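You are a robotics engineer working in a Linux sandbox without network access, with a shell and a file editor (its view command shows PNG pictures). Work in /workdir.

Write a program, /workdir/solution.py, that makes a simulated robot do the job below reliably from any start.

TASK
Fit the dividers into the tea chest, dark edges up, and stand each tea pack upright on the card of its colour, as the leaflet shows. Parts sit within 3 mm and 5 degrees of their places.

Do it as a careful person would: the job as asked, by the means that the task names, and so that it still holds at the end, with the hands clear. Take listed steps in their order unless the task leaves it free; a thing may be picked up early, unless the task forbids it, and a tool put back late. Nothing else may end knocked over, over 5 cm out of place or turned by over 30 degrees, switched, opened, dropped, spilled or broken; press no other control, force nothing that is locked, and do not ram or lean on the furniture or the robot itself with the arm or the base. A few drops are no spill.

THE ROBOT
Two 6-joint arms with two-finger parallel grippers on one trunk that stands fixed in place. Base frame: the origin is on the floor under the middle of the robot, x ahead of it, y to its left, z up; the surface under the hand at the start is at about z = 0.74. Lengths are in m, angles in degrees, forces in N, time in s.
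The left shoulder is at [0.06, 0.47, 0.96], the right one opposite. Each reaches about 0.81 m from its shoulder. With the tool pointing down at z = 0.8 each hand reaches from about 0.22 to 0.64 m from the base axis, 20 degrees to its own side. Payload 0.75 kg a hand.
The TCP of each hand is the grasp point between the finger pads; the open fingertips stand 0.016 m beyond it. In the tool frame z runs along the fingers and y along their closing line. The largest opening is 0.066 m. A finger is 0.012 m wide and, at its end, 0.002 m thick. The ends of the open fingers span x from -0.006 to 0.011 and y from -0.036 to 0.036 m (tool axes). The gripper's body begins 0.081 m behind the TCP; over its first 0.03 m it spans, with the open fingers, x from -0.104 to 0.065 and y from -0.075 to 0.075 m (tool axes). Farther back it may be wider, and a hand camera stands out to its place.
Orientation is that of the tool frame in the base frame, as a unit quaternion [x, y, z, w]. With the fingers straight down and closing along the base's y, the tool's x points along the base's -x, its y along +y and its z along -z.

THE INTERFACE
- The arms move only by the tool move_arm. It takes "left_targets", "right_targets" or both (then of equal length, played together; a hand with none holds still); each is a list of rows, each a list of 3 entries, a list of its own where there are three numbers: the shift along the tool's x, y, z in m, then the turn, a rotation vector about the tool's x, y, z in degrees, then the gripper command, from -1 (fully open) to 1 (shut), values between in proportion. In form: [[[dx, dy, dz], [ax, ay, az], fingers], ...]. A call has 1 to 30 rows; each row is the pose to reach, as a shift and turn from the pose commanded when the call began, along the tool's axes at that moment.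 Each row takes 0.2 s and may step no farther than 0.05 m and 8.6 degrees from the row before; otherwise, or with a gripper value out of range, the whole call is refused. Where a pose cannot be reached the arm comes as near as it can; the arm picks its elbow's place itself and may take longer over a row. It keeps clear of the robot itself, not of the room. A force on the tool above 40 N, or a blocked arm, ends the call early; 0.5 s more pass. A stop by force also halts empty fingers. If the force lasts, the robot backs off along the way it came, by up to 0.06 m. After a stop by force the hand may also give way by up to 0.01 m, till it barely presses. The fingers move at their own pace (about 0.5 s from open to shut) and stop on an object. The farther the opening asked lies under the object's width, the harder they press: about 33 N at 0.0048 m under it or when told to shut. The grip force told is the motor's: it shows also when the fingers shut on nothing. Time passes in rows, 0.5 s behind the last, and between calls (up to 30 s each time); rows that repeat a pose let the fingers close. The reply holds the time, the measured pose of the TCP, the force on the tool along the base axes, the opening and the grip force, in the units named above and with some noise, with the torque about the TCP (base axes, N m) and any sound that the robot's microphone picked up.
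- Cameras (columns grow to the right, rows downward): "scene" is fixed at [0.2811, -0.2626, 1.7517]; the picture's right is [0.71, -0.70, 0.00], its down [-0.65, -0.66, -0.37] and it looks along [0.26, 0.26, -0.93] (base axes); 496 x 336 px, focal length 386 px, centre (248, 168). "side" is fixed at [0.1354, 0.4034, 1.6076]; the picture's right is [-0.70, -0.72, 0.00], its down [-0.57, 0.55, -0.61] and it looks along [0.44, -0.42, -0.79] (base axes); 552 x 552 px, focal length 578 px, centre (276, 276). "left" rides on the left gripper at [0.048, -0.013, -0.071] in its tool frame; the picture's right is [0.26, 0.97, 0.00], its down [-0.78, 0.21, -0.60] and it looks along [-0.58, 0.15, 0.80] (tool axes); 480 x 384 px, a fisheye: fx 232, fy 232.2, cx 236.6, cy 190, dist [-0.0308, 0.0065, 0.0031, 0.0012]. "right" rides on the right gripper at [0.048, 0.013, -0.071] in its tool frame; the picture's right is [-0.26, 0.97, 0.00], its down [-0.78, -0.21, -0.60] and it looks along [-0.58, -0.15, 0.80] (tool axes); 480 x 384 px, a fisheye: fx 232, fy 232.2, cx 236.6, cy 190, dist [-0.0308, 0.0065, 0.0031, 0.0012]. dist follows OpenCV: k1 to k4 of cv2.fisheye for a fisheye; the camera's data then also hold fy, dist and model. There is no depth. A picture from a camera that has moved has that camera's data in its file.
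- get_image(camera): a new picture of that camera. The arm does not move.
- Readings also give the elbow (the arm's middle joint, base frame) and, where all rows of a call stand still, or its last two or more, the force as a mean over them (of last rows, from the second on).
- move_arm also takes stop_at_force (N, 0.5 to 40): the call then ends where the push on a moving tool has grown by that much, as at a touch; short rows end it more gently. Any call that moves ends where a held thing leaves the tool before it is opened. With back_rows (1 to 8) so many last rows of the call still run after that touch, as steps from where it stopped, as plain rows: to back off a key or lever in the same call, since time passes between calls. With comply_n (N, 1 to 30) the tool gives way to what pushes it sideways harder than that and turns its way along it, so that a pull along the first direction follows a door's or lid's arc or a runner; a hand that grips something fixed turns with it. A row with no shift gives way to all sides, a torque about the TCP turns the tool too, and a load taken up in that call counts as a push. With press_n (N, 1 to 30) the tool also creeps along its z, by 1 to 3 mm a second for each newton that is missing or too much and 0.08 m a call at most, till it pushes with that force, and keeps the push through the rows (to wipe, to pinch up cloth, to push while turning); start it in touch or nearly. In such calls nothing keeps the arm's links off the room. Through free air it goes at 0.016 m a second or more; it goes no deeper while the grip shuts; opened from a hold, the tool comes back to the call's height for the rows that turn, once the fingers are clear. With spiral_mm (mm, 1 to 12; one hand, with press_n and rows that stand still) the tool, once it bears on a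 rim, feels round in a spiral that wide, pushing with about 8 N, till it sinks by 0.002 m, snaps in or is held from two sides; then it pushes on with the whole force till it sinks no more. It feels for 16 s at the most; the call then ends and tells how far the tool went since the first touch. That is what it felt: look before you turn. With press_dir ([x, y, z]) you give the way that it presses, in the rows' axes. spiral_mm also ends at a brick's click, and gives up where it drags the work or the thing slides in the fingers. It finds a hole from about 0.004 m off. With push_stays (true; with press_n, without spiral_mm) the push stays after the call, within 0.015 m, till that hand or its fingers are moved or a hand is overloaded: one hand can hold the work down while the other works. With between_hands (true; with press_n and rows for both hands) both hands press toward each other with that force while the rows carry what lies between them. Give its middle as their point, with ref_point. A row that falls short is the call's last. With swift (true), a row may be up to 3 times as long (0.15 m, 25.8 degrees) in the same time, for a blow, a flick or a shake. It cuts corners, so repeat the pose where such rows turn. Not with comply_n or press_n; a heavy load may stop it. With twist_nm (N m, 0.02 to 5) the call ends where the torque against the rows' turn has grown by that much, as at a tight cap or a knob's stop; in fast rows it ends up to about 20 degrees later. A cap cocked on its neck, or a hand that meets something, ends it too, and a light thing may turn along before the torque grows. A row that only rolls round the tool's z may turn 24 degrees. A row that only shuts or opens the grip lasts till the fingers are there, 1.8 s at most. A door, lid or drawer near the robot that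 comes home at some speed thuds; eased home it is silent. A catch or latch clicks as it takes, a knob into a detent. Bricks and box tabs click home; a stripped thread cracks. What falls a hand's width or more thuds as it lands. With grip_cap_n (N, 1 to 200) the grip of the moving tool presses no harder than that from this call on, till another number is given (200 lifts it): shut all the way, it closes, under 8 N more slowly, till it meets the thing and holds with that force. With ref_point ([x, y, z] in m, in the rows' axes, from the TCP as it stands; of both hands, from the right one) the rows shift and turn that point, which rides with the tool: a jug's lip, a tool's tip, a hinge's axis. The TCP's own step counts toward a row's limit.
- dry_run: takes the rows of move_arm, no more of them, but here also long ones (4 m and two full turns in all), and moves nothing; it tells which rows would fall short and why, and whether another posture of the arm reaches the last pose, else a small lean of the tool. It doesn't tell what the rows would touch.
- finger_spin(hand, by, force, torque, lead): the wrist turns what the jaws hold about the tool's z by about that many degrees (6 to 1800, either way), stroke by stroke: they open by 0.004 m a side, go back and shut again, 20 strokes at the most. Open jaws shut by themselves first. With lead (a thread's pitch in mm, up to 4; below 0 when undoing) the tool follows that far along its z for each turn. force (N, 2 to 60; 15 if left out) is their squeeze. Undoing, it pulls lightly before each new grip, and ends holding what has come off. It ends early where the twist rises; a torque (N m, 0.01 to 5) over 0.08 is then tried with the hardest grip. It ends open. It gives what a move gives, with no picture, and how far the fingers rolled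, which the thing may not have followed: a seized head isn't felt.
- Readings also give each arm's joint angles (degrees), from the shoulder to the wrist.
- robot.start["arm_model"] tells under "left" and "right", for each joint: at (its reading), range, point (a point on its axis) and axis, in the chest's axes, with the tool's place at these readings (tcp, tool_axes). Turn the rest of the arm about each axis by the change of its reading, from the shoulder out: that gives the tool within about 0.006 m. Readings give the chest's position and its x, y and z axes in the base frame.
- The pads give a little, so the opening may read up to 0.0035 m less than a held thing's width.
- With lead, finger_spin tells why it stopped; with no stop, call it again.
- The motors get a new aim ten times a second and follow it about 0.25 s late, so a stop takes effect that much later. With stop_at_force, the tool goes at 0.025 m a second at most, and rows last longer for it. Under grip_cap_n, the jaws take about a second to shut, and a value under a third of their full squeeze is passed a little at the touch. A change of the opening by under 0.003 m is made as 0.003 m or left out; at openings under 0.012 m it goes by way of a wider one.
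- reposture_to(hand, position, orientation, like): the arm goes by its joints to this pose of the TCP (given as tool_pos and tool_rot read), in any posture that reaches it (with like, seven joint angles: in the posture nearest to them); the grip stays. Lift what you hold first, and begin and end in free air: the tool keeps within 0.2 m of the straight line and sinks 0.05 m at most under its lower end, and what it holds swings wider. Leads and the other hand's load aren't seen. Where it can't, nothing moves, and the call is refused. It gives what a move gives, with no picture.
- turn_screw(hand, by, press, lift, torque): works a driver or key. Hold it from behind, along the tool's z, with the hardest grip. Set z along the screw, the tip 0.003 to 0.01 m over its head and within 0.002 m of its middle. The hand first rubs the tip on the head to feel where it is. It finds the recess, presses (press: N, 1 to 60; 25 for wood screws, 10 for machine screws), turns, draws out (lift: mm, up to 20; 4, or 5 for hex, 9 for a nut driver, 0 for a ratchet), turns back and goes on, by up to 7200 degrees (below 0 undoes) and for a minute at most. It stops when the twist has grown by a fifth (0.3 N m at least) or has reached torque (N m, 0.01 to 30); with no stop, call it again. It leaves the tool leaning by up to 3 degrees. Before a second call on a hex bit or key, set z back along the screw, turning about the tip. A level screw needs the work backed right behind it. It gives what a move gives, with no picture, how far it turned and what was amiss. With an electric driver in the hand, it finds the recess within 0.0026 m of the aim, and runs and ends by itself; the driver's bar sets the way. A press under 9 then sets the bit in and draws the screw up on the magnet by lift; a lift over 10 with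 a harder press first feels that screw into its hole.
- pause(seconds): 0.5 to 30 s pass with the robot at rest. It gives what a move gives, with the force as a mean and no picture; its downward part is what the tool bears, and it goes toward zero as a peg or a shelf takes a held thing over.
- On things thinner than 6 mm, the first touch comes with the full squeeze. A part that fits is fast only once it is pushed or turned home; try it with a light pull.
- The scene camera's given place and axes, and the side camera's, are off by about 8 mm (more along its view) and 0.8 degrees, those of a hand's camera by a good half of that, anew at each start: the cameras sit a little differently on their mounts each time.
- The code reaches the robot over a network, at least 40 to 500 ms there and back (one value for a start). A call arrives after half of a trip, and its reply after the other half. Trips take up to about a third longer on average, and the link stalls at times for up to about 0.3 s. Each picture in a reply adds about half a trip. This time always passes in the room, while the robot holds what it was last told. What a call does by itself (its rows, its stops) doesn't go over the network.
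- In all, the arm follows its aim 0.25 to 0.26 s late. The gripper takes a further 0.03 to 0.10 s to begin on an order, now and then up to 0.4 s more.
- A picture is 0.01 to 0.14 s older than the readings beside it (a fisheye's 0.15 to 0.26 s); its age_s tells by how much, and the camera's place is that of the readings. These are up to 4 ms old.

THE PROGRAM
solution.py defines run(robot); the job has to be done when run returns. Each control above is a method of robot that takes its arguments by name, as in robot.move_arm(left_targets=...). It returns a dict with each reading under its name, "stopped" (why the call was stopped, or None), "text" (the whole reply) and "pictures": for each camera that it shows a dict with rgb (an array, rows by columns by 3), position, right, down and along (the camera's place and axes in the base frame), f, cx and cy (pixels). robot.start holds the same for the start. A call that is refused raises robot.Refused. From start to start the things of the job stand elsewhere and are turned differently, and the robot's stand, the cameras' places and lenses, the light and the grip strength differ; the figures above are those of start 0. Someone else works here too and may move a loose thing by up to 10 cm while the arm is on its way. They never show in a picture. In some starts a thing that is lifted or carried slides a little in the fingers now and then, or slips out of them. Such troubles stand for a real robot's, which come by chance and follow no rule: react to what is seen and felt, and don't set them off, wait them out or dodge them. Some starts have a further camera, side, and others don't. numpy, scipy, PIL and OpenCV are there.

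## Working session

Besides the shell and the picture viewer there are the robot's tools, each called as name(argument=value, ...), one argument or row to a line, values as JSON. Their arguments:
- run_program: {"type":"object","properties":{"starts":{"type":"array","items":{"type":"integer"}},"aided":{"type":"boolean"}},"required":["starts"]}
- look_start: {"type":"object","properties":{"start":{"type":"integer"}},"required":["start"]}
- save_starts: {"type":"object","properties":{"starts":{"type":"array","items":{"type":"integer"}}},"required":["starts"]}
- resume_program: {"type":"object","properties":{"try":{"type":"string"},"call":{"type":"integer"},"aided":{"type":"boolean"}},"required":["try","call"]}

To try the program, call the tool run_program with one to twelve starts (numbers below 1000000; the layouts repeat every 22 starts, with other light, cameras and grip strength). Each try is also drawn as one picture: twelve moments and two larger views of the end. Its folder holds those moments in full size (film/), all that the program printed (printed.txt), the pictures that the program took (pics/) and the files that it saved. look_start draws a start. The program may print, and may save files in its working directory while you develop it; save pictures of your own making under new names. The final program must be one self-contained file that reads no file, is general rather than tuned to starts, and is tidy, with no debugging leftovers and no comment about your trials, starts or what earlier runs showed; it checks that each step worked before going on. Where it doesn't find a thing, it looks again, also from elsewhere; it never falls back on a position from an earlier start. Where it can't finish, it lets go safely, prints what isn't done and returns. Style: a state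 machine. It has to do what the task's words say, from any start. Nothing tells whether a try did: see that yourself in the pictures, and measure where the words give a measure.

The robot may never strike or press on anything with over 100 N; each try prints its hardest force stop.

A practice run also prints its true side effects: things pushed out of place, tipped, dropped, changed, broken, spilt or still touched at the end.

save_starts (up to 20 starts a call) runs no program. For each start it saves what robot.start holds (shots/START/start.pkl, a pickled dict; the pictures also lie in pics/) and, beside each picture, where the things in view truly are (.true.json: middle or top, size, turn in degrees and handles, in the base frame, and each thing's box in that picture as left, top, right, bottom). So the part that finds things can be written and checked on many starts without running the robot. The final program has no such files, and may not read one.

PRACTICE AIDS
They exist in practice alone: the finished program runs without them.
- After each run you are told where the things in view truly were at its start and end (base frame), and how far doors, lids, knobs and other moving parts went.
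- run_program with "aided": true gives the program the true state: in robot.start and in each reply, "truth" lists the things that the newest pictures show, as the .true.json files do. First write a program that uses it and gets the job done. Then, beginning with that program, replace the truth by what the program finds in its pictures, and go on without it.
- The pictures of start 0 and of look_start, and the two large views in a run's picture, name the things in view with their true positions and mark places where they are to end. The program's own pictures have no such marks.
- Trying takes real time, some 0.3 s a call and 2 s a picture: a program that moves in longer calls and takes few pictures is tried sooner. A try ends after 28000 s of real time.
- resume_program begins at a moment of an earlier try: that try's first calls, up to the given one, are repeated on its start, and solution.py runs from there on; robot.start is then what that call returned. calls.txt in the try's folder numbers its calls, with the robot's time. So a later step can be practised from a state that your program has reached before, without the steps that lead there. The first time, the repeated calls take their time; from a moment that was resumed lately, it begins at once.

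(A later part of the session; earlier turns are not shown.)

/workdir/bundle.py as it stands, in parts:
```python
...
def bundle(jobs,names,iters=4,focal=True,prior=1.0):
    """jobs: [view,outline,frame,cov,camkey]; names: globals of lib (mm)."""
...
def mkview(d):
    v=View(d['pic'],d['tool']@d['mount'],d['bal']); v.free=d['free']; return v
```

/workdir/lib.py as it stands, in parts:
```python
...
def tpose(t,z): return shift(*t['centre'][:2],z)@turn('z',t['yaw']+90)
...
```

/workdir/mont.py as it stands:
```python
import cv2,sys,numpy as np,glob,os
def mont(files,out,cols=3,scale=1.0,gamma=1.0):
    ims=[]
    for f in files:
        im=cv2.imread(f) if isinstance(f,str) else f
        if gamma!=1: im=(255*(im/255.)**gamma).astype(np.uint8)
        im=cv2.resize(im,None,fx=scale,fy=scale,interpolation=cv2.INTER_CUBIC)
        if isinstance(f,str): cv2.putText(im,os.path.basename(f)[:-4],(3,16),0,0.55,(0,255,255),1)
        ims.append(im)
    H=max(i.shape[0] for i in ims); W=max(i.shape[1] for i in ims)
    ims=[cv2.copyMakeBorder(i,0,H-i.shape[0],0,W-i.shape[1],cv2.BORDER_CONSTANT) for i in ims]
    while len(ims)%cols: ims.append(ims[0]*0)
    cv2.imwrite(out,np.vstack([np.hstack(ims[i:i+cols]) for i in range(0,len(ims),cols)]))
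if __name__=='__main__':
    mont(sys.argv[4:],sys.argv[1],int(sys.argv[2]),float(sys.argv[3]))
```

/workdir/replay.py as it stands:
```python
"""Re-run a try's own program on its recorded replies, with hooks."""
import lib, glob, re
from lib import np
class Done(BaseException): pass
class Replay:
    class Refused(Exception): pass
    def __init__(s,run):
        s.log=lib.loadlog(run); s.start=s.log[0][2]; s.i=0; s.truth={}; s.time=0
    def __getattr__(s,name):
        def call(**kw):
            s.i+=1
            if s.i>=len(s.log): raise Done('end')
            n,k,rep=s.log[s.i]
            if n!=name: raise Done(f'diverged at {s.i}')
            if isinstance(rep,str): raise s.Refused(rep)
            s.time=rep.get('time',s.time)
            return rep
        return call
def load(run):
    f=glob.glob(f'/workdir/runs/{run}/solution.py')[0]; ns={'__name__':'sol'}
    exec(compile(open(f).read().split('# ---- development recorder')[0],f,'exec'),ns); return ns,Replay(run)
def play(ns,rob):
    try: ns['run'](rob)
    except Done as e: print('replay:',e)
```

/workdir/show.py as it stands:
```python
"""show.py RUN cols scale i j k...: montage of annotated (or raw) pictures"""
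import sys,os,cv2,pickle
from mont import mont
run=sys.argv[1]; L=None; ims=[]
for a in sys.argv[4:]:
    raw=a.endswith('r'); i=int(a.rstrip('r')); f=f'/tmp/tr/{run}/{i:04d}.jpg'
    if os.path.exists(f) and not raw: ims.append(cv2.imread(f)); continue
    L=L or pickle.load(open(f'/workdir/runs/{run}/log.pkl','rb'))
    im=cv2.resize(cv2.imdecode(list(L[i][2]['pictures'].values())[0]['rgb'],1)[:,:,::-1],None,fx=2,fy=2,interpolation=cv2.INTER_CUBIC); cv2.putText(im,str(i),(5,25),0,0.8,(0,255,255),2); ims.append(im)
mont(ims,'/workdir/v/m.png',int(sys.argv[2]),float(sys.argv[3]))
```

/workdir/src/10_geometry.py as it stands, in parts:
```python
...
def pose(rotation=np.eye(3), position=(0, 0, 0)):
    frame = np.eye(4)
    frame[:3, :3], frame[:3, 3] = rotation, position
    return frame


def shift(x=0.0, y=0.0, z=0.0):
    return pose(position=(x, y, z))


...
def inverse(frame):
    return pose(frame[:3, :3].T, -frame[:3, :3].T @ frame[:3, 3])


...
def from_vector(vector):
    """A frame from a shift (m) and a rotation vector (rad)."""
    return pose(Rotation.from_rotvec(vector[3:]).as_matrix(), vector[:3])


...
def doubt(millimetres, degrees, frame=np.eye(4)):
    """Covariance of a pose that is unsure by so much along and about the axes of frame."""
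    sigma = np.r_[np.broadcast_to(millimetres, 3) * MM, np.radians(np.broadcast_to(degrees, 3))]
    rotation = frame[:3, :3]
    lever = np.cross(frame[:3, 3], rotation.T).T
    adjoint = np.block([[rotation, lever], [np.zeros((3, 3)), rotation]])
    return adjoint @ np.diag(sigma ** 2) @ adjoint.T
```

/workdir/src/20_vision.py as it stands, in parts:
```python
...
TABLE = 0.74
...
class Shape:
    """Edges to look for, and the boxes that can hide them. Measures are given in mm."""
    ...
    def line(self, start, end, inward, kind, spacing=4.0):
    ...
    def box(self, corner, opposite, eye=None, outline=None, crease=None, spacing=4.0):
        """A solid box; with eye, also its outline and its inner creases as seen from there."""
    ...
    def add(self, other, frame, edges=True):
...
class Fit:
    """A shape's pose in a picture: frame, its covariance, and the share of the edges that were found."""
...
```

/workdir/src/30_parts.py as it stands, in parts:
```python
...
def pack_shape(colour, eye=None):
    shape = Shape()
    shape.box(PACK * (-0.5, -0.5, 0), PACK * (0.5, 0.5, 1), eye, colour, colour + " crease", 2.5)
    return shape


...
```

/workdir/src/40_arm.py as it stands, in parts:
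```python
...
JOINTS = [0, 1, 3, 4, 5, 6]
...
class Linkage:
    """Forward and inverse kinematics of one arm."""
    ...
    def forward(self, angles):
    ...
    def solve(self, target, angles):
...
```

```bash
cd /workdir && python3 show.py 016_start5 2 0.85 196 223 228 299
```

```text
(no output)
```

View /workdir/v/m.png

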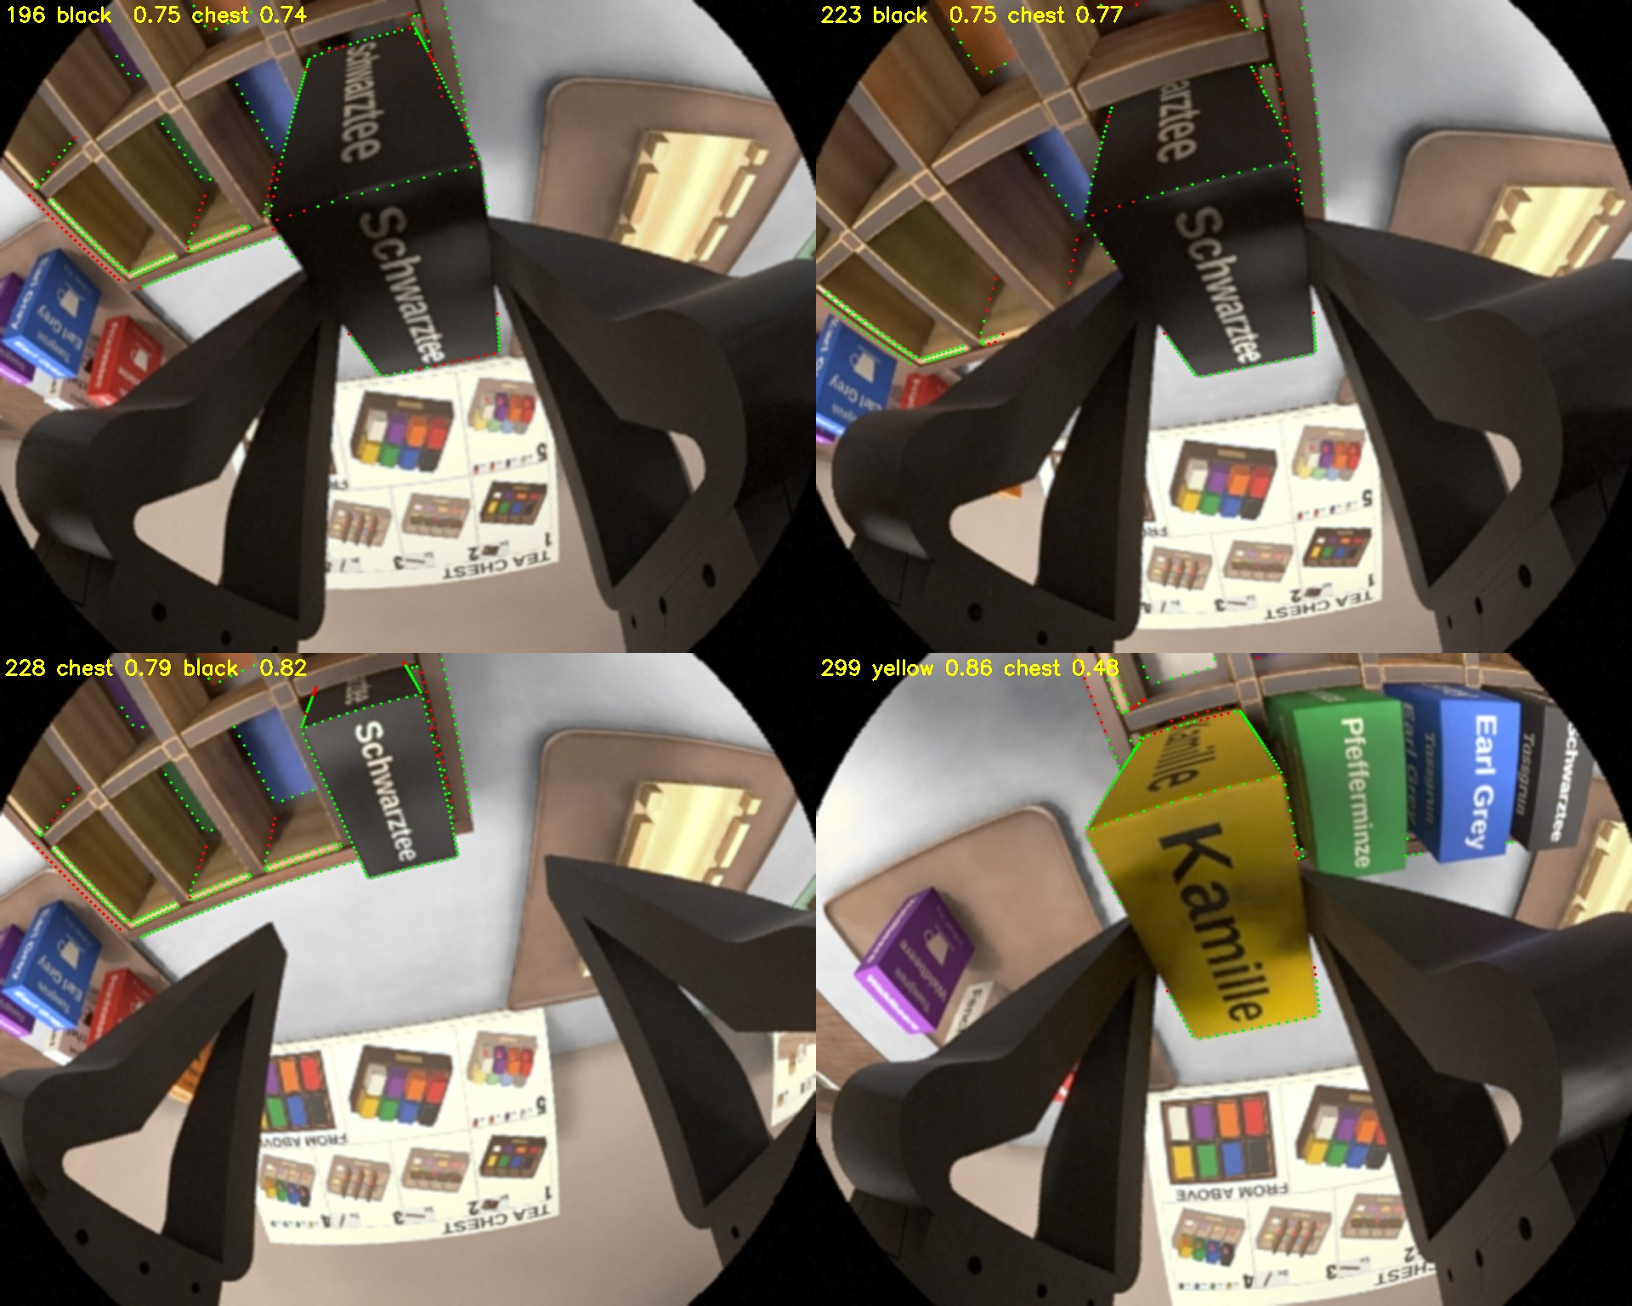

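```bash
cd /workdir && cat > t_lag.py <<'E'
import sys,replay,pickle
from lib import np,cv2
D=[]
for run in sys.argv[1:]:
    ns,rob=replay.load(run); A=ns['Arm']; mv=A.move; ns['print']=lambda *a:None
    def move(s,*t,**k):
        q0=s.angles.copy(); c0=s.linkage.solve(s.command,s.angles)+s.bias; mv(s,*t,**k)
        if k.get('free',True) and len(t)==1: D.append((s.sign,q0,s.linkage.solve(t[-1],s.angles),s.linkage.solve(s.command,s.angles)+s.bias,s.angles.copy(),c0))
    A.move=move; replay.play(ns,rob)
pickle.dump(D,open('/tmp/lag.pkl','wb'))
E
python3 t_lag.py 016_start5 014_start5; cat > t_lag2.py <<'E'
import pickle,numpy as np,cv2
D=pickle.load(open('/tmp/lag.pkl','rb')); im=np.full((900,1800,3),255,np.uint8)
for j in range(6):
    x0,y0=(j%3)*600+300,(j//3)*450+225; mid=np.median([(d[4]-d[3])[j] for d in D]); sc=150 if j in(1,2) else 300
    cv2.line(im,(x0-290,y0),(x0+290,y0),(0,0,0)); cv2.line(im,(x0,y0-220),(x0,y0+220),(0,0,0)); cv2.putText(im,f'j{j+1} mid {mid:.2f}',(x0-280,y0-200),0,0.6,(0,0,0))
    for v in(-.5,.5): cv2.line(im,(x0-290,int(y0-v*sc)),(x0+290,int(y0-v*sc)),(200,200,200))
    for v in(-10,-1,-.1,.1,1,10): cv2.line(im,(int(x0+45*np.arcsinh(v/.1)),y0-220),(int(x0+45*np.arcsinh(v/.1)),y0+220),(200,200,200))
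    for s,q0,t,c,q,c0 in D:
        cv2.circle(im,(int(x0+45*np.arcsinh((q-q0)[j]/.1)),int(y0-sc*((q-c)[j]-mid))),3,(255,0,0) if s>0 else (0,0,255),-1)
cv2.imwrite('v/m.png',im)
E
python3 t_lag2.py
```

```text
(no output)
```

View /workdir/v/m.png

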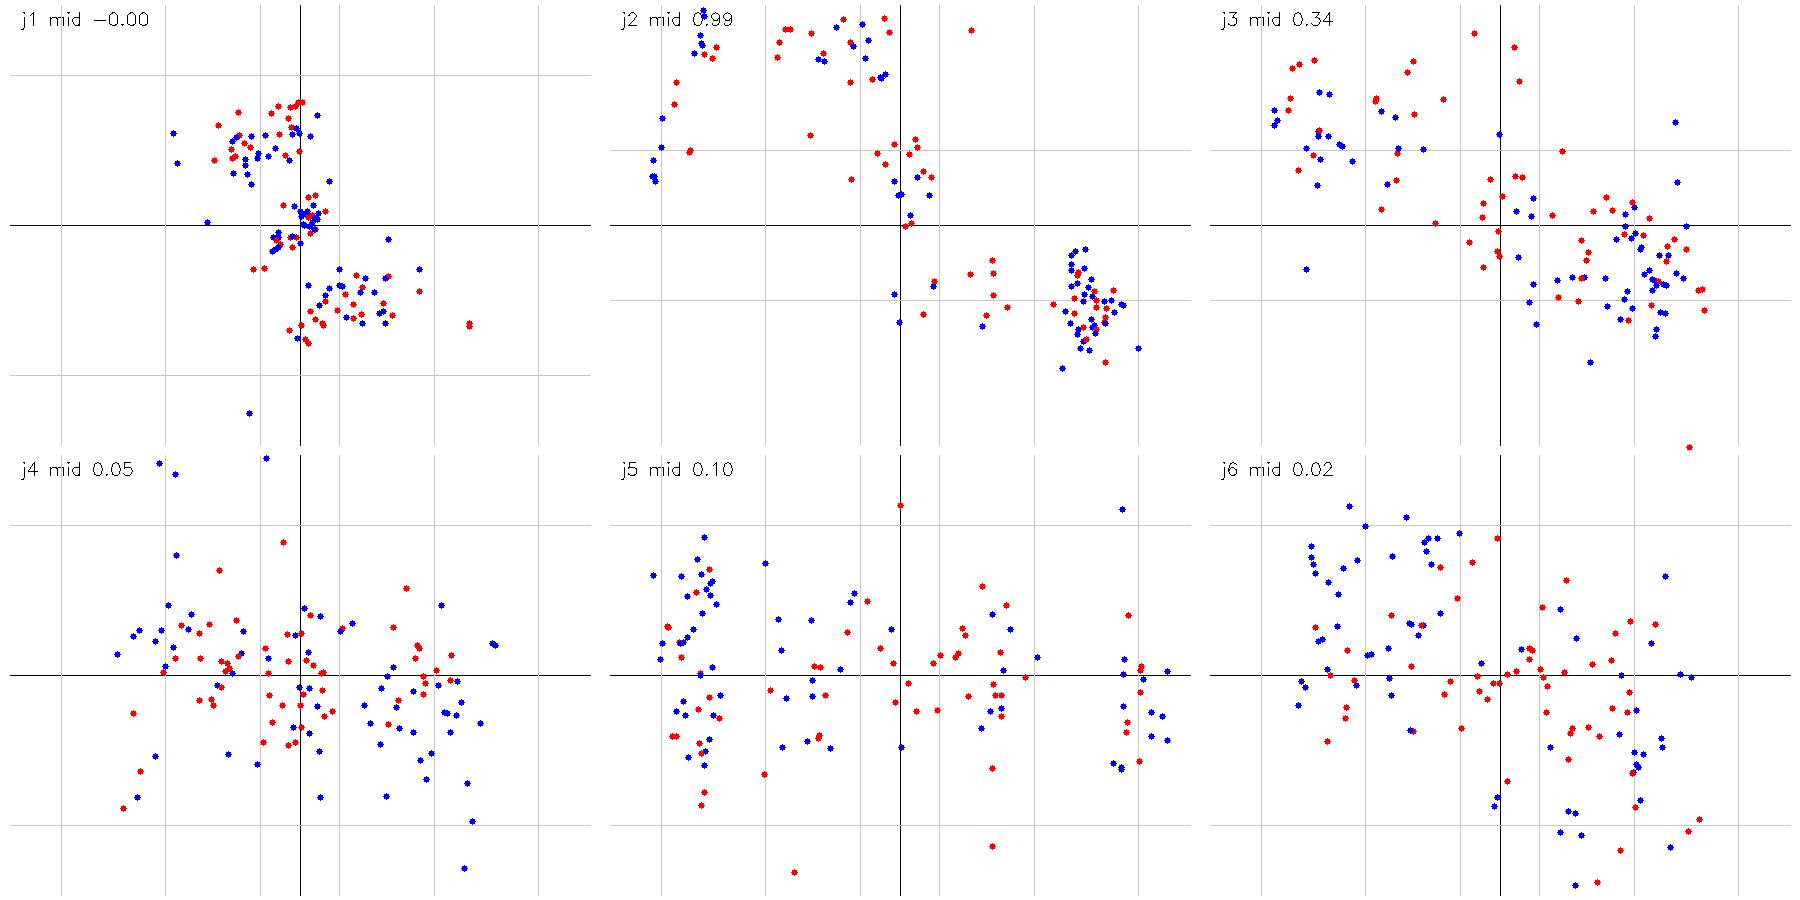

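```bash
cd /workdir && cat > t_lag3.py <<'E'
from lib import *
D=pickle.load(open('/tmp/lag.pkl','rb'))
for sg in(1,-1):
    E=np.array([d[4]-d[3] for d in D if d[0]==sg]); S=np.tanh(np.array([d[4]-d[1] for d in D if d[0]==sg])/0.1)
    print(np.corrcoef(np.c_[E,S].T)[:6])
E
python3 t_lag3.py
cat > t_dims4.py <<'E'
from bundle import *
import replay
lib.PX,lib.PY,lib.PZ=65.,35.,82.
exec('''
def ps(colour,eye):
    shape=Shape(); shape.box((-PX/2,-PY/2,82-PZ),(PX/2,PY/2,82),eye,colour,colour+" crease",2.5); return shape
''',lib.__dict__)
V=pickle.load(open('views.pkl','rb')); import truth
for cols in (['blue','green'],['white'],['black'],['red','purple']):
  jobs=[]; lib.PX,lib.PY,lib.PZ=65.,35.,82.
  for i,d in enumerate(V):
    if i%9>=5 or d['side']!='right': continue
    T={t['name'].split()[0]:tpose(t,TABLE+.004) for t in truth.load(d['start']) if 'tea pack' in t['name']}
    v=mkview(d)
    for c in cols:
        def one(eye,c=c,T=T):
            s=lib.ps(c,eye)
            for c2,F2 in T.items():
                if c2!=c: s.add(pack_shape(c2),inverse(T[c])@F2)
            return s
        f=Fit(v,one,T[c],doubt(10,(3,3,8),shift(z=.08)))
        if f.quality>0.75 and f.count>130: jobs.append([v,one,f.frame,doubt(4,2),0])
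  print(cols); bundle(jobs,['PY','PZ'],3,focal=False,prior=0.3)
E
python3 t_dims4.py
```

```text
[[ 1.    0.15  0.21 -0.15 -0.18  0.28 -0.69 -0.1  -0.21  0.37  0.11 -0.23]
 [ 0.15  1.    0.38  0.34 -0.05 -0.14 -0.24 -0.89 -0.66  0.09  0.59  0.11]
 [ 0.21  0.38  1.   -0.14 -0.7   0.26 -0.25 -0.53 -0.8   0.37  0.65 -0.29]
 [-0.15  0.34 -0.14  1.    0.18 -0.7   0.07 -0.28 -0.   -0.47  0.02  0.57]
 [-0.18 -0.05 -0.7   0.18  1.   -0.2   0.1   0.23  0.29 -0.22 -0.22  0.19]
 [ 0.28 -0.14  0.26 -0.7  -0.2   1.   -0.14  0.12 -0.15  0.52  0.11 -0.67]]
[[ 1.    0.39  0.35  0.09 -0.07  0.45 -0.67 -0.25 -0.2   0.38  0.19 -0.35]
 [ 0.39  1.    0.24  0.03  0.04  0.33 -0.02 -0.84 -0.06  0.44  0.44 -0.5 ]
 [ 0.35  0.24  1.    0.02 -0.52  0.37 -0.29 -0.31 -0.69  0.49  0.32 -0.53]
 [ 0.09  0.03  0.02  1.    0.15 -0.41 -0.22 -0.05 -0.2   0.07  0.01 -0.09]
 [-0.07  0.04 -0.52  0.15  1.   -0.35  0.14  0.16  0.03 -0.05  0.11  0.16]
 [ 0.45  0.33  0.37 -0.41 -0.35  1.   -0.13 -0.25 -0.09  0.3   0.4  -0.25]]
['blue', 'green']
9 q 0.893 r 0.137 {'PY': 34.9, 'PZ': 85.3} [232.]
9 q 0.902 r 0.105 {'PY': 34.85, 'PZ': 85.96} [232.]
['white']
16 q 0.919 r 0.169 {'PY': 35.16, 'PZ': 84.88} [232.]
16 q 0.917 r 0.145 {'PY': 35.19, 'PZ': 84.97} [232.]
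['black']
19 q 0.862 r 0.168 {'PY': 34.82, 'PZ': 84.51} [232.]
19 q 0.866 r 0.139 {'PY': 34.85, 'PZ': 84.37} [232.]
['red', 'purple']
12 q 0.840 r 0.162 {'PY': 34.74, 'PZ': 83.45} [232.]
12 q 0.834 r 0.139 {'PY': 34.75, 'PZ': 83.43} [232.]
```

```bash
cd /workdir && cat > t_lag4.py <<'E'
from lib import *
L=pickle.load(open('runs/016_start5/log.pkl','rb')); S=L[0][2]; K=Linkage(S,'right'); cmd=None; rows=[]
for i,(n,kw,rep) in enumerate(L):
    if n=='reposture_to' and kw['hand']=='right': cmd=pose(Rotation.from_quat(kw['orientation']).as_matrix(),kw['position'])
    if n=='move_arm' and 'right_targets' in kw:
        r=kw['right_targets'][-1]; cmd=cmd@from_vector(np.r_[r[0],np.radians(r[1])])
        qj=np.array(rep['right_joint angles'])[JOINTS]
        T=pose(Rotation.from_quat(rep['right_tool_rot']).as_matrix(),rep['right_tool_pos']); q=K.solve(T,qj); c=K.solve(cmd,q)
        tau=np.degrees(K.forward(q)[1]).T@np.r_[rep['right_ft_force'],rep['right_ft_torque']]
        rows.append(np.r_[q-c,tau])
        if 196<i<227: print(i,len(kw['right_targets']),c[3:],q-c,tau,(q-qj)[3:])
R=np.array(rows); print([round(np.corrcoef(R[:,j],R[:,6+j])[0,1],2) for j in range(6)])
E
python3 t_lag4.py
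```

```text
197 2 [-23.5   76.49  71.89] [ 0.35  2.36 -0.01  0.2   0.34 -0.02] [ 0.57  0.27 -0.7   0.05 -0.96 -0.02] [ 0.    0.04 -0.03]
198 2 [-23.41  76.43  71.94] [0.39 2.37 0.11 0.09 0.12 0.04] [ 0.62 -0.39 -1.33 -0.03 -1.25 -0.03] [-0.02 -0.15  0.07]
199 2 [-23.54  76.66  71.94] [ 0.37  2.14  0.43  0.13 -0.02  0.11] [ 0.83 -0.2  -1.17  0.06 -1.2  -0.04] [-0.11  0.04  0.15]
200 2 [-23.63  76.59  71.94] [ 0.26  0.61  1.18  0.25  0.07 -0.05] [-0.26  0.43  1.15  0.07  1.04 -0.03] [-0.08  0.06 -0.01]
201 6 [-24.03  73.75  73.02] [-0.3   0.85 -0.26  0.27  0.53 -0.12] [ 0.48 -0.25 -0.25  0.08 -0.13 -0.03] [0.04 0.08 0.  ]
203 7 [-24.4   70.27  74.42] [-0.32  0.57  0.22  0.49  0.14 -0.38] [-0.5  -0.14 -0.05 -0.14  0.06  0.  ] [ 0.08 -0.1  -0.06]
204 2 [-24.44  70.02  74.52] [-0.29  0.66  0.06  0.49  0.24 -0.27] [-0.02 -0.65 -0.58 -0.16 -0.25 -0.04] [ 0.05  0.06 -0.04]
205 2 [-24.6   70.11  74.67] [-0.26  1.3   0.24  0.18  0.14 -0.18] [-0.06  0.14 -0.06  0.   -0.16 -0.02] [-0.02 -0.15 -0.01]
206 5 [-24.54  69.27  75.01] [ 0.02  0.65  0.12  0.09  0.39 -0.35] [ 0.04 -0.31  0.12  0.03  0.3  -0.02] [ 0.05  0.06 -0.04]
208 3 [-23.44  70.22  73.79] [ 0.37  2.21  0.66  0.06 -0.04  0.22] [ 0.47 -0.01 -0.93  0.   -0.94  0.  ] [ 0.13  0.08 -0.09]
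209 2 [-23.59  70.12  73.88] [ 0.39  1.46  0.64  0.18  0.14 -0.  ] [0.15 0.52 0.44 0.15 0.15 0.04] [-0.    0.06 -0.02]
210 4 [-23.8   69.28  74.31] [ 0.21  0.54  0.12  0.47  0.04 -0.13] [ 0.26 -0.09 -0.13  0.03 -0.09 -0.03] [ 0.07  0.32 -0.03]
212 2 [-23.73  69.9   73.98] [-0.21  2.27  0.83  0.09  0.09  0.24] [ 0.29  0.95  0.26  0.18 -0.25  0.02] [-0.04  0.09  0.02]
213 2 [-23.51  69.76  73.84] [ 0.41  2.28  1.3  -0.13  0.19  0.27] [-0.    1.73  1.    0.23  0.14  0.  ] [-0.04 -0.05  0.02]
214 2 [-23.44  69.76  73.95] [ 0.27  1.47  1.08  0.34 -0.1  -0.17] [-0.01  1.25  1.28  0.23  0.64 -0.  ] [-0.01 -0.14 -0.01]
215 2 [-23.66  69.85  74.12] [-0.23  1.51  0.16  0.1   0.33  0.05] [-0.53  0.74  0.67 -0.01  0.31  0.02] [-0.06 -0.02  0.07]
216 5 [-23.73  68.94  74.2 ] [ 0.06  0.66  0.25  0.17  0.07 -0.09] [-0.12 -0.31 -0.31 -0.12 -0.13 -0.01] [-0.06  0.01 -0.09]
218 2 [-23.62  69.39  73.9 ] [0.41 2.3  0.52 0.05 0.03 0.33] [ 0.45  0.09 -0.92 -0.04 -1.   -0.01] [-0.07 -0.08  0.03]
219 2 [-23.62  69.45  73.77] [ 0.39  1.53  1.53  0.08 -0.56  0.39] [ 0.18  0.25 -0.09  0.09 -0.24  0.03] [-0.04 -0.11 -0.04]
220 2 [-23.62  69.75  73.69] [ 0.06  1.56  1.62  0.09 -0.47  0.47] [-0.21  0.59  0.44  0.05  0.14  0.03] [-0.02 -0.02 -0.04]
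221 2 [-23.62  69.88  73.61] [ 0.1   2.21  1.36  0.2  -0.21  0.38] [-0.32  0.7   0.29  0.01 -0.07  0.01] [ 0.08 -0.04 -0.02]
222 5 [-23.74  68.61  74.31] [ 0.07  0.62  0.26  0.3   0.23 -0.18] [ 0.19 -0.07 -0.05  0.01 -0.   -0.07] [ 0.07  0.04 -0.06]
224 2 [-23.56  68.93  73.92] [ 0.05  1.45  1.    0.14 -0.05  0.21] [ 0.    0.96  0.28  0.06 -0.18 -0.01] [ 0.07  0.08 -0.08]
225 2 [-23.56  68.93  73.92] [ 0.05  1.45  1.    0.14 -0.05  0.21] [ 0.16  0.23 -0.09  0.04 -0.21 -0.02] [ 0.07  0.08 -0.08]
226 8 [-22.63  76.71  70.94] [ 0.09  2.18  1.1  -0.02 -0.09  0.17] [-0.09  0.89  0.43  0.08 -0.04  0.04] [-0.05 -0.08  0.11]
[np.float64(0.62), np.float64(0.52), np.float64(0.6), np.float64(0.09), np.float64(0.12), np.float64(0.31)]
```

```bash
cd /workdir && ls && wc -l src/* && cat src/10_geometry* src/20_vision*
```

```text
an1.pkl
an1.py
an2.py
base_dev.py
build.sh
bundle.py
chestfit.pkl
devtail.py
ed.py
ex.py
exp1.py
exp2.py
exp3.py
fing0.pkl
fing1.pkl
fitchest.py
fitfinger.py
fsets.py
kin.py
kinfit.pkl
lib.py
mont.py
off.pkl
pics
reach.py
replay.py
runs
shots
show.py
solution.py
src
start0
t_cal.py
t_collect.py
t_dims.py
t_dims2.py
t_dims3.py
t_dims4.py
t_joint.py
t_kin.py
t_lag.py
t_lag2.py
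t_lag3.py
t_lag4.py
t_lay.py
t_off.py
t_off2.py
t_packs.py
t_scene.py
tr.sh
trace.py
truth.py
v
views.pkl
vis.py
   81 src/10_geometry.py
  302 src/20_vision.py
  139 src/30_parts.py
  189 src/40_arm.py
  155 src/50_world.py
  185 src/60_skills.py
  161 src/90_job.py
 1212 total
import cv2
import numpy as np
from scipy.ndimage import gaussian_filter1d, grey_dilation
from scipy.optimize import least_squares, linear_sum_assignment
from scipy.spatial.transform import Rotation

MM = 0.001


# ---------------------------------------------------------------- geometry

def pose(rotation=np.eye(3), position=(0, 0, 0)):
    frame = np.eye(4)
    frame[:3, :3], frame[:3, 3] = rotation, position
    return frame


def shift(x=0.0, y=0.0, z=0.0):
    return pose(position=(x, y, z))


def offset(x=0.0, y=0.0, z=0.0):
    """A shift given in mm."""
    return shift(x * MM, y * MM, z * MM)


def turn(axis, degrees):
    return pose(Rotation.from_euler(axis, degrees, degrees=True).as_matrix())


def inverse(frame):
    return pose(frame[:3, :3].T, -frame[:3, :3].T @ frame[:3, 3])


def carry(frame, points):
    return np.asarray(points, float) @ frame[:3, :3].T + frame[:3, 3]


def from_vector(vector):
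    """A frame from a shift (m) and a rotation vector (rad)."""
    return pose(Rotation.from_rotvec(vector[3:]).as_matrix(), vector[:3])


def to_vector(frame):
    return np.r_[frame[:3, 3], Rotation.from_matrix(frame[:3, :3]).as_rotvec()]


def orthonormal(columns):
    left, _, right = np.linalg.svd(np.array(columns, float).T)
    return left @ right


def unit(vectors):
    return vectors / (np.linalg.norm(vectors, axis=-1, keepdims=True) + 1e-12)


def heading(frame):
    return np.degrees(np.arctan2(frame[1, 0], frame[0, 0]))


def wrapped(degrees, period=360.0):
    return (degrees + period / 2) % period - period / 2


def gap(first, second):
    """Distance (m) and angle (degrees) between two frames."""
    vector = to_vector(inverse(first) @ second)
    return np.linalg.norm(vector[:3]), np.degrees(np.linalg.norm(vector[3:]))


def blend(first, second, share):
    return first @ from_vector(share * to_vector(inverse(first) @ second))


def doubt(millimetres, degrees, frame=np.eye(4)):
    """Covariance of a pose that is unsure by so much along and about the axes of frame."""
    sigma = np.r_[np.broadcast_to(millimetres, 3) * MM, np.radians(np.broadcast_to(degrees, 3))]
    rotation = frame[:3, :3]
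    lever = np.cross(frame[:3, 3], rotation.T).T
    adjoint = np.block([[rotation, lever], [np.zeros((3, 3)), rotation]])
    return adjoint @ np.diag(sigma ** 2) @ adjoint.T


# ---------------------------------------------------------------- pictures

TABLE = 0.74
BENCH = (0.20, 0.80, -0.58, 0.58)
HUES = {"red": (0, 9), "orange": (24, 8), "yellow": (50, 11), "green": (125, 35),
        "blue": (218, 22), "purple": (283, 25)}


def ramp(value, low, high):
    return np.clip((value - low) / (high - low), 0.0, 1.0)


def likeness(rgb, colour):
    """How much white-balanced pixels look like the named colour, from 0 to 1."""
    hsv = cv2.cvtColor(np.ascontiguousarray(rgb, np.float32), cv2.COLOR_RGB2HSV)
    hue, saturation, value = hsv[..., 0], hsv[..., 1], hsv[..., 2]
    if colour == "white":
        return ramp(saturation, 0.28, 0.18) * ramp(value, 170, 225)
    if colour == "black":
        return ramp(saturation * value, 24, 12) * ramp(value, 125, 95)
    if colour == "table":
        return ramp(saturation, 0.2, 0.12) * ramp(value, 60, 100)
    if colour == "wood":
        return ramp(abs(hue - 36), 11, 7) * ramp(saturation, 0.28, 0.37) * ramp(value, 30, 60)
    if colour == "brown":
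        return ramp(abs(wrapped(hue - 20)), 28, 20) * ramp(saturation, 0.1, 0.2)
    if colour == "cool":
        return ramp(abs(hue - 200), 115, 100) * ramp(saturation, 0.25, 0.4) * ramp(value, 40, 70)
    middle, spread = HUES[colour]
    least = {"red": 0.4, "orange": 0.4, "yellow": 0.22 - 0.17 * ramp(value, 240, 252)}.get(colour, 0.22)
    return (ramp(abs(wrapped(hue - middle)), 1.5 * spread, 0.8 * spread)
            * ramp(saturation, least, least + 0.12) * ramp(saturation * value, 15, 35))


class View:
    """One picture with its lens, its place, and the part of it that is free of the fingers."""

    def __init__(self, picture, place=None, balance=None):
        self.rgb = cv2.GaussianBlur(picture["rgb"].astype(np.float32), (0, 0), 0.6)
        self.focal = np.array([picture["f"], picture.get("fy", picture["f"])])
        self.centre = np.array([picture["cx"], picture["cy"]])
        self.distortion = picture.get("dist")
        self.place = self.told_place(picture) if place is None else place
        self.free = np.zeros(self.rgb.shape[:2], np.uint8)
        self.free[2:-2, 2:-2] = 1
        if self.distortion is not None:
            rows, columns = np.indices(self.free.shape)
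            self.free[np.hypot(columns - self.centre[0], rows - self.centre[1]) > 234] = 0
        self.balance = self.table_balance() if balance is None else balance
        self.rgb *= 1 + (self.balance - 1) * ramp(self.rgb[..., 1:2], 254, 235)

    @staticmethod
    def told_place(picture):
        return pose(orthonormal([picture["right"], picture["down"], picture["along"]]), picture["position"])

    def pixels(self, points, frame=np.eye(4)):
        """Where points, given in frame, lie in the picture."""
        seen = carry(inverse(self.place) @ frame, points)
        if self.distortion is None:
            return seen[..., :2] / seen[..., 2:] * self.focal + self.centre
        radius = np.hypot(seen[..., :1], seen[..., 1:2]) + 1e-12
        angle = np.minimum(np.arctan2(radius, seen[..., 2:]), 1.7)
        stretch = np.polyval([*self.distortion[::-1], 1.0], angle ** 2)
        return seen[..., :2] * (angle * stretch / radius) * self.focal + self.centre

    @staticmethod
    def sample(image, pixels):
        return cv2.remap(image, pixels.astype(np.float32), None, cv2.INTER_LINEAR)

    def table_balance(self):
        """Gains that turn the grey table neutral."""
        pixels = self.pixels(grid((0.21, 0.6, -0.5, 0.5), TABLE, 5 * MM))
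        colours = self.sample(self.rgb, pixels)[self.sample(self.free, pixels) > 0]
        colours = colours[(colours.min(1) > 90) & (colours.max(1) < 250)]
        if len(colours) < 20:
            return np.ones(3, np.float32)
        tint = np.ptp(colours, axis=1) / colours.max(1)
        colours = colours[tint < np.percentile(tint, 20) + 0.1]
        return np.median(colours.mean(1, keepdims=True) / colours, axis=0)

    def cover(self, corners, frame, margin=3):
        """Rule out the pixels of a convex body."""
        corners = np.asarray(corners, float)
        share = np.linspace(0, 1, 9)[:, None, None, None]
        points = (corners[:, None] * share + corners[None] * (1 - share)).reshape(-1, 3)
        outline = cv2.convexHull(np.round(self.pixels(points, frame)).astype(np.int32))
        cv2.fillConvexPoly(self.free, outline, 0)
        cv2.polylines(self.free, [outline], True, 0, 2 * margin)


def grid(area, height, step):
    x, y = np.meshgrid(np.arange(area[0] + step / 2, area[1], step),
                       np.arange(area[2] + step / 2, area[3], step), indexing="ij")
    return np.stack([x, y, np.full_like(x, height)], axis=-1)


def around(point, reach):
    return point[0] - reach, point[0] + reach, point[1] - reach, point[1] + reach


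def search(view, layers, level, area, headings):
    """Slide a pattern of coloured layers (colour, weight, points) over an area.

    Returns the best pose and its score; a perfect match scores the sum of the positive weights.
    """
    step = 3 * MM
    half = int(max(np.linalg.norm(points[:, :2], axis=1).max() for *_, points in layers) / step) + 2
    wide = np.add(area, np.array([-1, 1, -1, 1]) * half * step)
    maps = []
    for colour, weight, points in layers:
        cells = grid(wide, level + points[0, 2], step)
        pixels = view.pixels(cells)
        seen = view.sample(likeness(view.rgb, colour), pixels)
        seen = cv2.morphologyEx(seen, cv2.MORPH_CLOSE, np.ones((3, 3)))
        maps.append(weight * np.where(view.sample(view.free, pixels) > 0, seen, 0.4).astype(np.float32))
    best = None, -np.inf
    for angle in headings:
        total = 0.0
        for (*_, points), values in zip(layers, maps):
            kernel = np.zeros((2 * half + 1, 2 * half + 1), np.float32)
            spots = np.round(carry(turn("z", angle), points)[:, :2] / step).astype(int) + half
            np.add.at(kernel, tuple(spots.T), 1.0 / len(spots))
            total = total + cv2.filter2D(values, -1, kernel)[half:-half, half:-half]
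        row, column = np.unravel_index(total.argmax(), total.shape)
        if total[row, column] > best[1]:
            best = shift(*cells[row + half, column + half, :2], level) @ turn("z", angle), total[row, column]
    return best


# ---------------------------------------------------------------- fitting outlines

class Shape:
    """Edges to look for, and the boxes that can hide them. Measures are given in mm."""

    def __init__(self):
        self.points, self.along, self.inward = np.zeros((3, 0, 3))
        self.kinds = np.zeros(0, object)
        self.boxes = []

    def line(self, start, end, inward, kind, spacing=4.0):
        start, end = np.array(start, float), np.array(end, float)
        count = max(2, int(np.linalg.norm(end - start) / spacing + 0.123))
        points = start + (end - start) * ((np.arange(count) + 0.7) / (count + 0.4))[:, None]
        self.points = np.vstack([self.points, points * MM])
        self.along = np.vstack([self.along, np.tile(unit(end - start), (count, 1))])
        self.inward = np.vstack([self.inward, np.tile(unit(np.array(inward, float)), (count, 1))])
        self.kinds = np.append(self.kinds, [kind] * count)

    def rectangle(self, x0, x1, y0, y1, z, kind, sides="xXyY", spacing=4.0):
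        lines = {"x": ((x0, y0, z), (x0, y1, z), (x1 - x0, 0, 0)), "X": ((x1, y0, z), (x1, y1, z), (x0 - x1, 0, 0)),
                 "y": ((x0, y0, z), (x1, y0, z), (0, y1 - y0, 0)), "Y": ((x0, y1, z), (x1, y1, z), (0, y0 - y1, 0))}
        for side in sides:
            self.line(*lines[side], kind, spacing)

    def box(self, corner, opposite, eye=None, outline=None, crease=None, spacing=4.0):
        """A solid box; with eye, also its outline and its inner creases as seen from there."""
        low, high = np.minimum(corner, opposite) * 1.0, np.maximum(corner, opposite) * 1.0
        self.boxes.append((np.eye(4), low * MM, high * MM))
        if eye is None:
            return
        for axis in range(3):
            across = [(axis + 1) % 3, (axis + 2) % 3]
            for signs in np.array([(-1, -1), (-1, 1), (1, -1), (1, 1)]):
                start, end, inward = low.copy(), high.copy(), np.zeros(3)
                start[across] = end[across] = np.where(signs > 0, high[across], low[across])
                inward[across] = -signs
                facing = unit(eye / MM - (start + end) / 2)[across] * signs
                if facing.min() < 0 < facing.max() and outline:
                    self.line(start, end, inward, outline, spacing)
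                elif facing.min() > 0.06 and crease:
                    self.line(start, end, inward, crease, spacing)

    def add(self, other, frame, edges=True):
        self.boxes += [(frame @ inner, low, high) for inner, low, high in other.boxes]
        if edges:
            self.points = np.vstack([self.points, carry(frame, other.points)])
            self.along = np.vstack([self.along, other.along @ frame[:3, :3].T])
            self.inward = np.vstack([self.inward, other.inward @ frame[:3, :3].T])
            self.kinds = np.append(self.kinds, other.kinds)
        return self

    def visible(self, eye):
        shown = np.ones(len(self.points), bool)
        for frame, low, high in self.boxes:
            origin = carry(inverse(frame), eye)
            rays = carry(inverse(frame), self.points) - origin + 1e-12
            first, second = (low + 0.1 * MM - origin) / rays, (high - 0.1 * MM - origin) / rays
            enter, leave = np.minimum(first, second).max(1), np.maximum(first, second).min(1)
            shown &= ~((enter < leave) & (enter < 1) & (leave > 0))
        return shown


def plausible(kind, inner, outer):
    """How well the colours on the two sides of a step suit this kind of edge, from 0 to 1."""
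    lighter = np.log((inner.max(-1) + 15) / (outer.max(-1) + 15))
    if kind == "light":
        return ramp(lighter, 0.0, 0.12)
    if kind == "dark":
        return ramp(-lighter, 0.0, 0.12)
    if kind == "finger":
        return ramp(-lighter, 0.1, 0.4) * ramp(inner.max(-1), 130, 90) * ramp(outer.max(-1), 50, 90)
    if kind == "strip":
        return ramp((outer - inner) @ np.array([0.5, 0.5, -0.8]), 2, 10) * (1 - 0.7 * likeness(inner, "wood"))
    if kind == "wood":
        return 0.35 + 0.65 * likeness(inner, "wood")
    if kind == "card":
        return np.maximum(ramp(lighter, 0.0, 0.12), likeness(outer, "brown") - 0.7 * likeness(inner, "brown"))
    if kind == "tray":
        return likeness(inner, "brown") * likeness(outer, "table")
    colour, *crease = kind.split()
    if colour == "white":
        inside, outside = (ramp(np.ptp(rgb, axis=-1) / (rgb.max(-1) + 1), 0.42, 0.3) * ramp(rgb.max(-1), 55, 85)
                           for rgb in (inner, outer))
        return inside * (outside if crease else 0.6 + 0.4 * ramp(lighter, 0.0, 0.12))
    inside, outside = likeness(inner, colour), likeness(outer, colour)
    return inside * (outside if crease else 1 - 0.5 * outside)


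class Steps:
    """The colour steps that lie across a shape's edges in a picture, near where a pose puts them."""

    PITCH = 0.5

    def __init__(self, view, shape, frame, root, least_reach):
        shown = shape.visible(carry(inverse(frame), view.place[:3, 3]))
        shown &= view.sample(view.free, view.pixels(shape.points, frame)[None])[0] > 0
        self.count = int(shown.sum())
        if self.count < 8:
            return
        self.points, self.kinds = shape.points[shown], shape.kinds[shown]
        self.spots = view.pixels(self.points, frame)
        slope = np.stack([view.pixels(self.points + 1e-5 * axis, frame) - self.spots for axis in np.eye(3)], 1) / 1e-5
        tangent = unit(np.einsum("ni,nij->nj", shape.along[shown], slope))
        normal = tangent[:, ::-1] * (-1, 1)
        self.normal = normal * np.sign(np.einsum("ni,nij,nj->n", shape.inward[shown], slope, normal))[:, None]
        push = np.einsum("nij,nj->ni", slope, self.normal)
        self.effect = np.hstack([push, np.cross(self.points, push)]) @ root
        self.spread = np.linalg.norm(self.effect, axis=1)
        self.reach = int(np.clip(3 * np.percentile(self.spread, 90), 5, 60)) if least_reach is None else least_reach
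        offsets = np.arange(-self.reach - 2, self.reach + 2.1, self.PITCH)
        track = self.spots[:, None] + offsets[:, None] * self.normal[:, None]
        colours = sum(view.sample(view.rgb, track + side * tangent[:, None]) for side in (-1, 0, 1)) / 3
        free = view.sample(view.free, track) > 0
        change = np.linalg.norm(colours[:, 4:] - colours[:, :-4] + colours[:, 3:-1] - colours[:, 1:-3], axis=-1)
        before, here, after = change[:, 1:-3], change[:, 2:-2], change[:, 3:-1]
        self.offsets = offsets[4:-4] + self.PITCH * np.clip(
            0.5 * (before - after) / np.minimum(before - 2 * here + after, -1e-6), -0.5, 0.5)
        contrast = here * np.clip(70 / (colours[:, 4:-4].max(-1) + 1), 1, 2)
        self.weights = ramp(contrast, 6, 40) ** 0.5 * ((here > before) & (here >= after) & free[:, 8:] & free[:, :-8])
        for kind in set(self.kinds):
            rows = self.kinds == kind
            self.weights[rows] *= plausible(kind, colours[rows, 7:-1], colours[rows, 1:-7])

    def best_guess(self):
        """The change of pose, in units of its doubt, that explains the most steps."""
        random = np.random.default_rng(0)
        leaders, scale = np.zeros((1, 6)), 1.2
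        for draws in (4000, 2000, 1500, 1000, 1000):
            width = max(0.8, 0.25 * scale * np.median(self.spread)) / self.PITCH
            span = np.arange(-int(2 * width), int(2 * width) + 1)
            table = grey_dilation(self.weights, structure=-(span[None] / (2 * width)) ** 2, mode="constant")
            table[:, [0, -1]] = 0
            guesses = leaders[random.integers(len(leaders), size=draws)] + scale * random.normal(size=(draws, 6))
            guesses = np.vstack([leaders, guesses])
            cells = np.round((guesses @ self.effect.T + self.reach) / self.PITCH).astype(int)
            score = table[np.arange(self.count), np.clip(cells, 0, table.shape[1] - 1)].mean(1)
            leaders = guesses[np.argsort(0.003 * (guesses ** 2).sum(1) - score)[:30]]
            scale *= 0.45
        return leaders[0]

    def nearest(self, width):
        """For each point the offset of the likeliest step close by, and the trust in it."""
        trust = self.weights / (1 + (self.offsets / width) ** 2) ** 2
        choice = np.arange(self.count), trust.argmax(1)
        return self.offsets[choice], trust[choice]


class Fit:
    """A shape's pose in a picture: frame, its covariance, and the share of the edges that were found."""

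    def __init__(self, view, outline, frame, covariance):
        self.frame, self.covariance, self.quality, self.count = frame, covariance, 0.0, 0
        root = np.linalg.cholesky(covariance + 1e-12 * np.eye(6))
        change = np.zeros(6)
        for share, width in ((1, None), (0.3, None), (1, 3.0), (1, 2.0), (1, 1.5), (1, 1.2), (1, 1.2)):
            if width is None or width > 2:
                shape = outline(carry(inverse(self.frame), view.place[:3, 3]))
            steps = Steps(view, shape, self.frame, share * root, width and 4)
            if steps.count < 8:
                return
            if width is None:
                change = change + share * steps.best_guess()
            else:
                offsets, trust = steps.nearest(width)
                information = steps.effect.T @ (steps.effect * trust[:, None]) + np.eye(6)
                change = change + np.linalg.solve(information, steps.effect.T @ (offsets * trust) - change)
            self.frame = frame @ from_vector(root @ change)
        self.covariance = root @ np.linalg.inv(information) @ root.T
        self.quality, self.count = (trust > 0.2).sum() / np.hypot(steps.count, 50), steps.count
        self.steps = steps
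```

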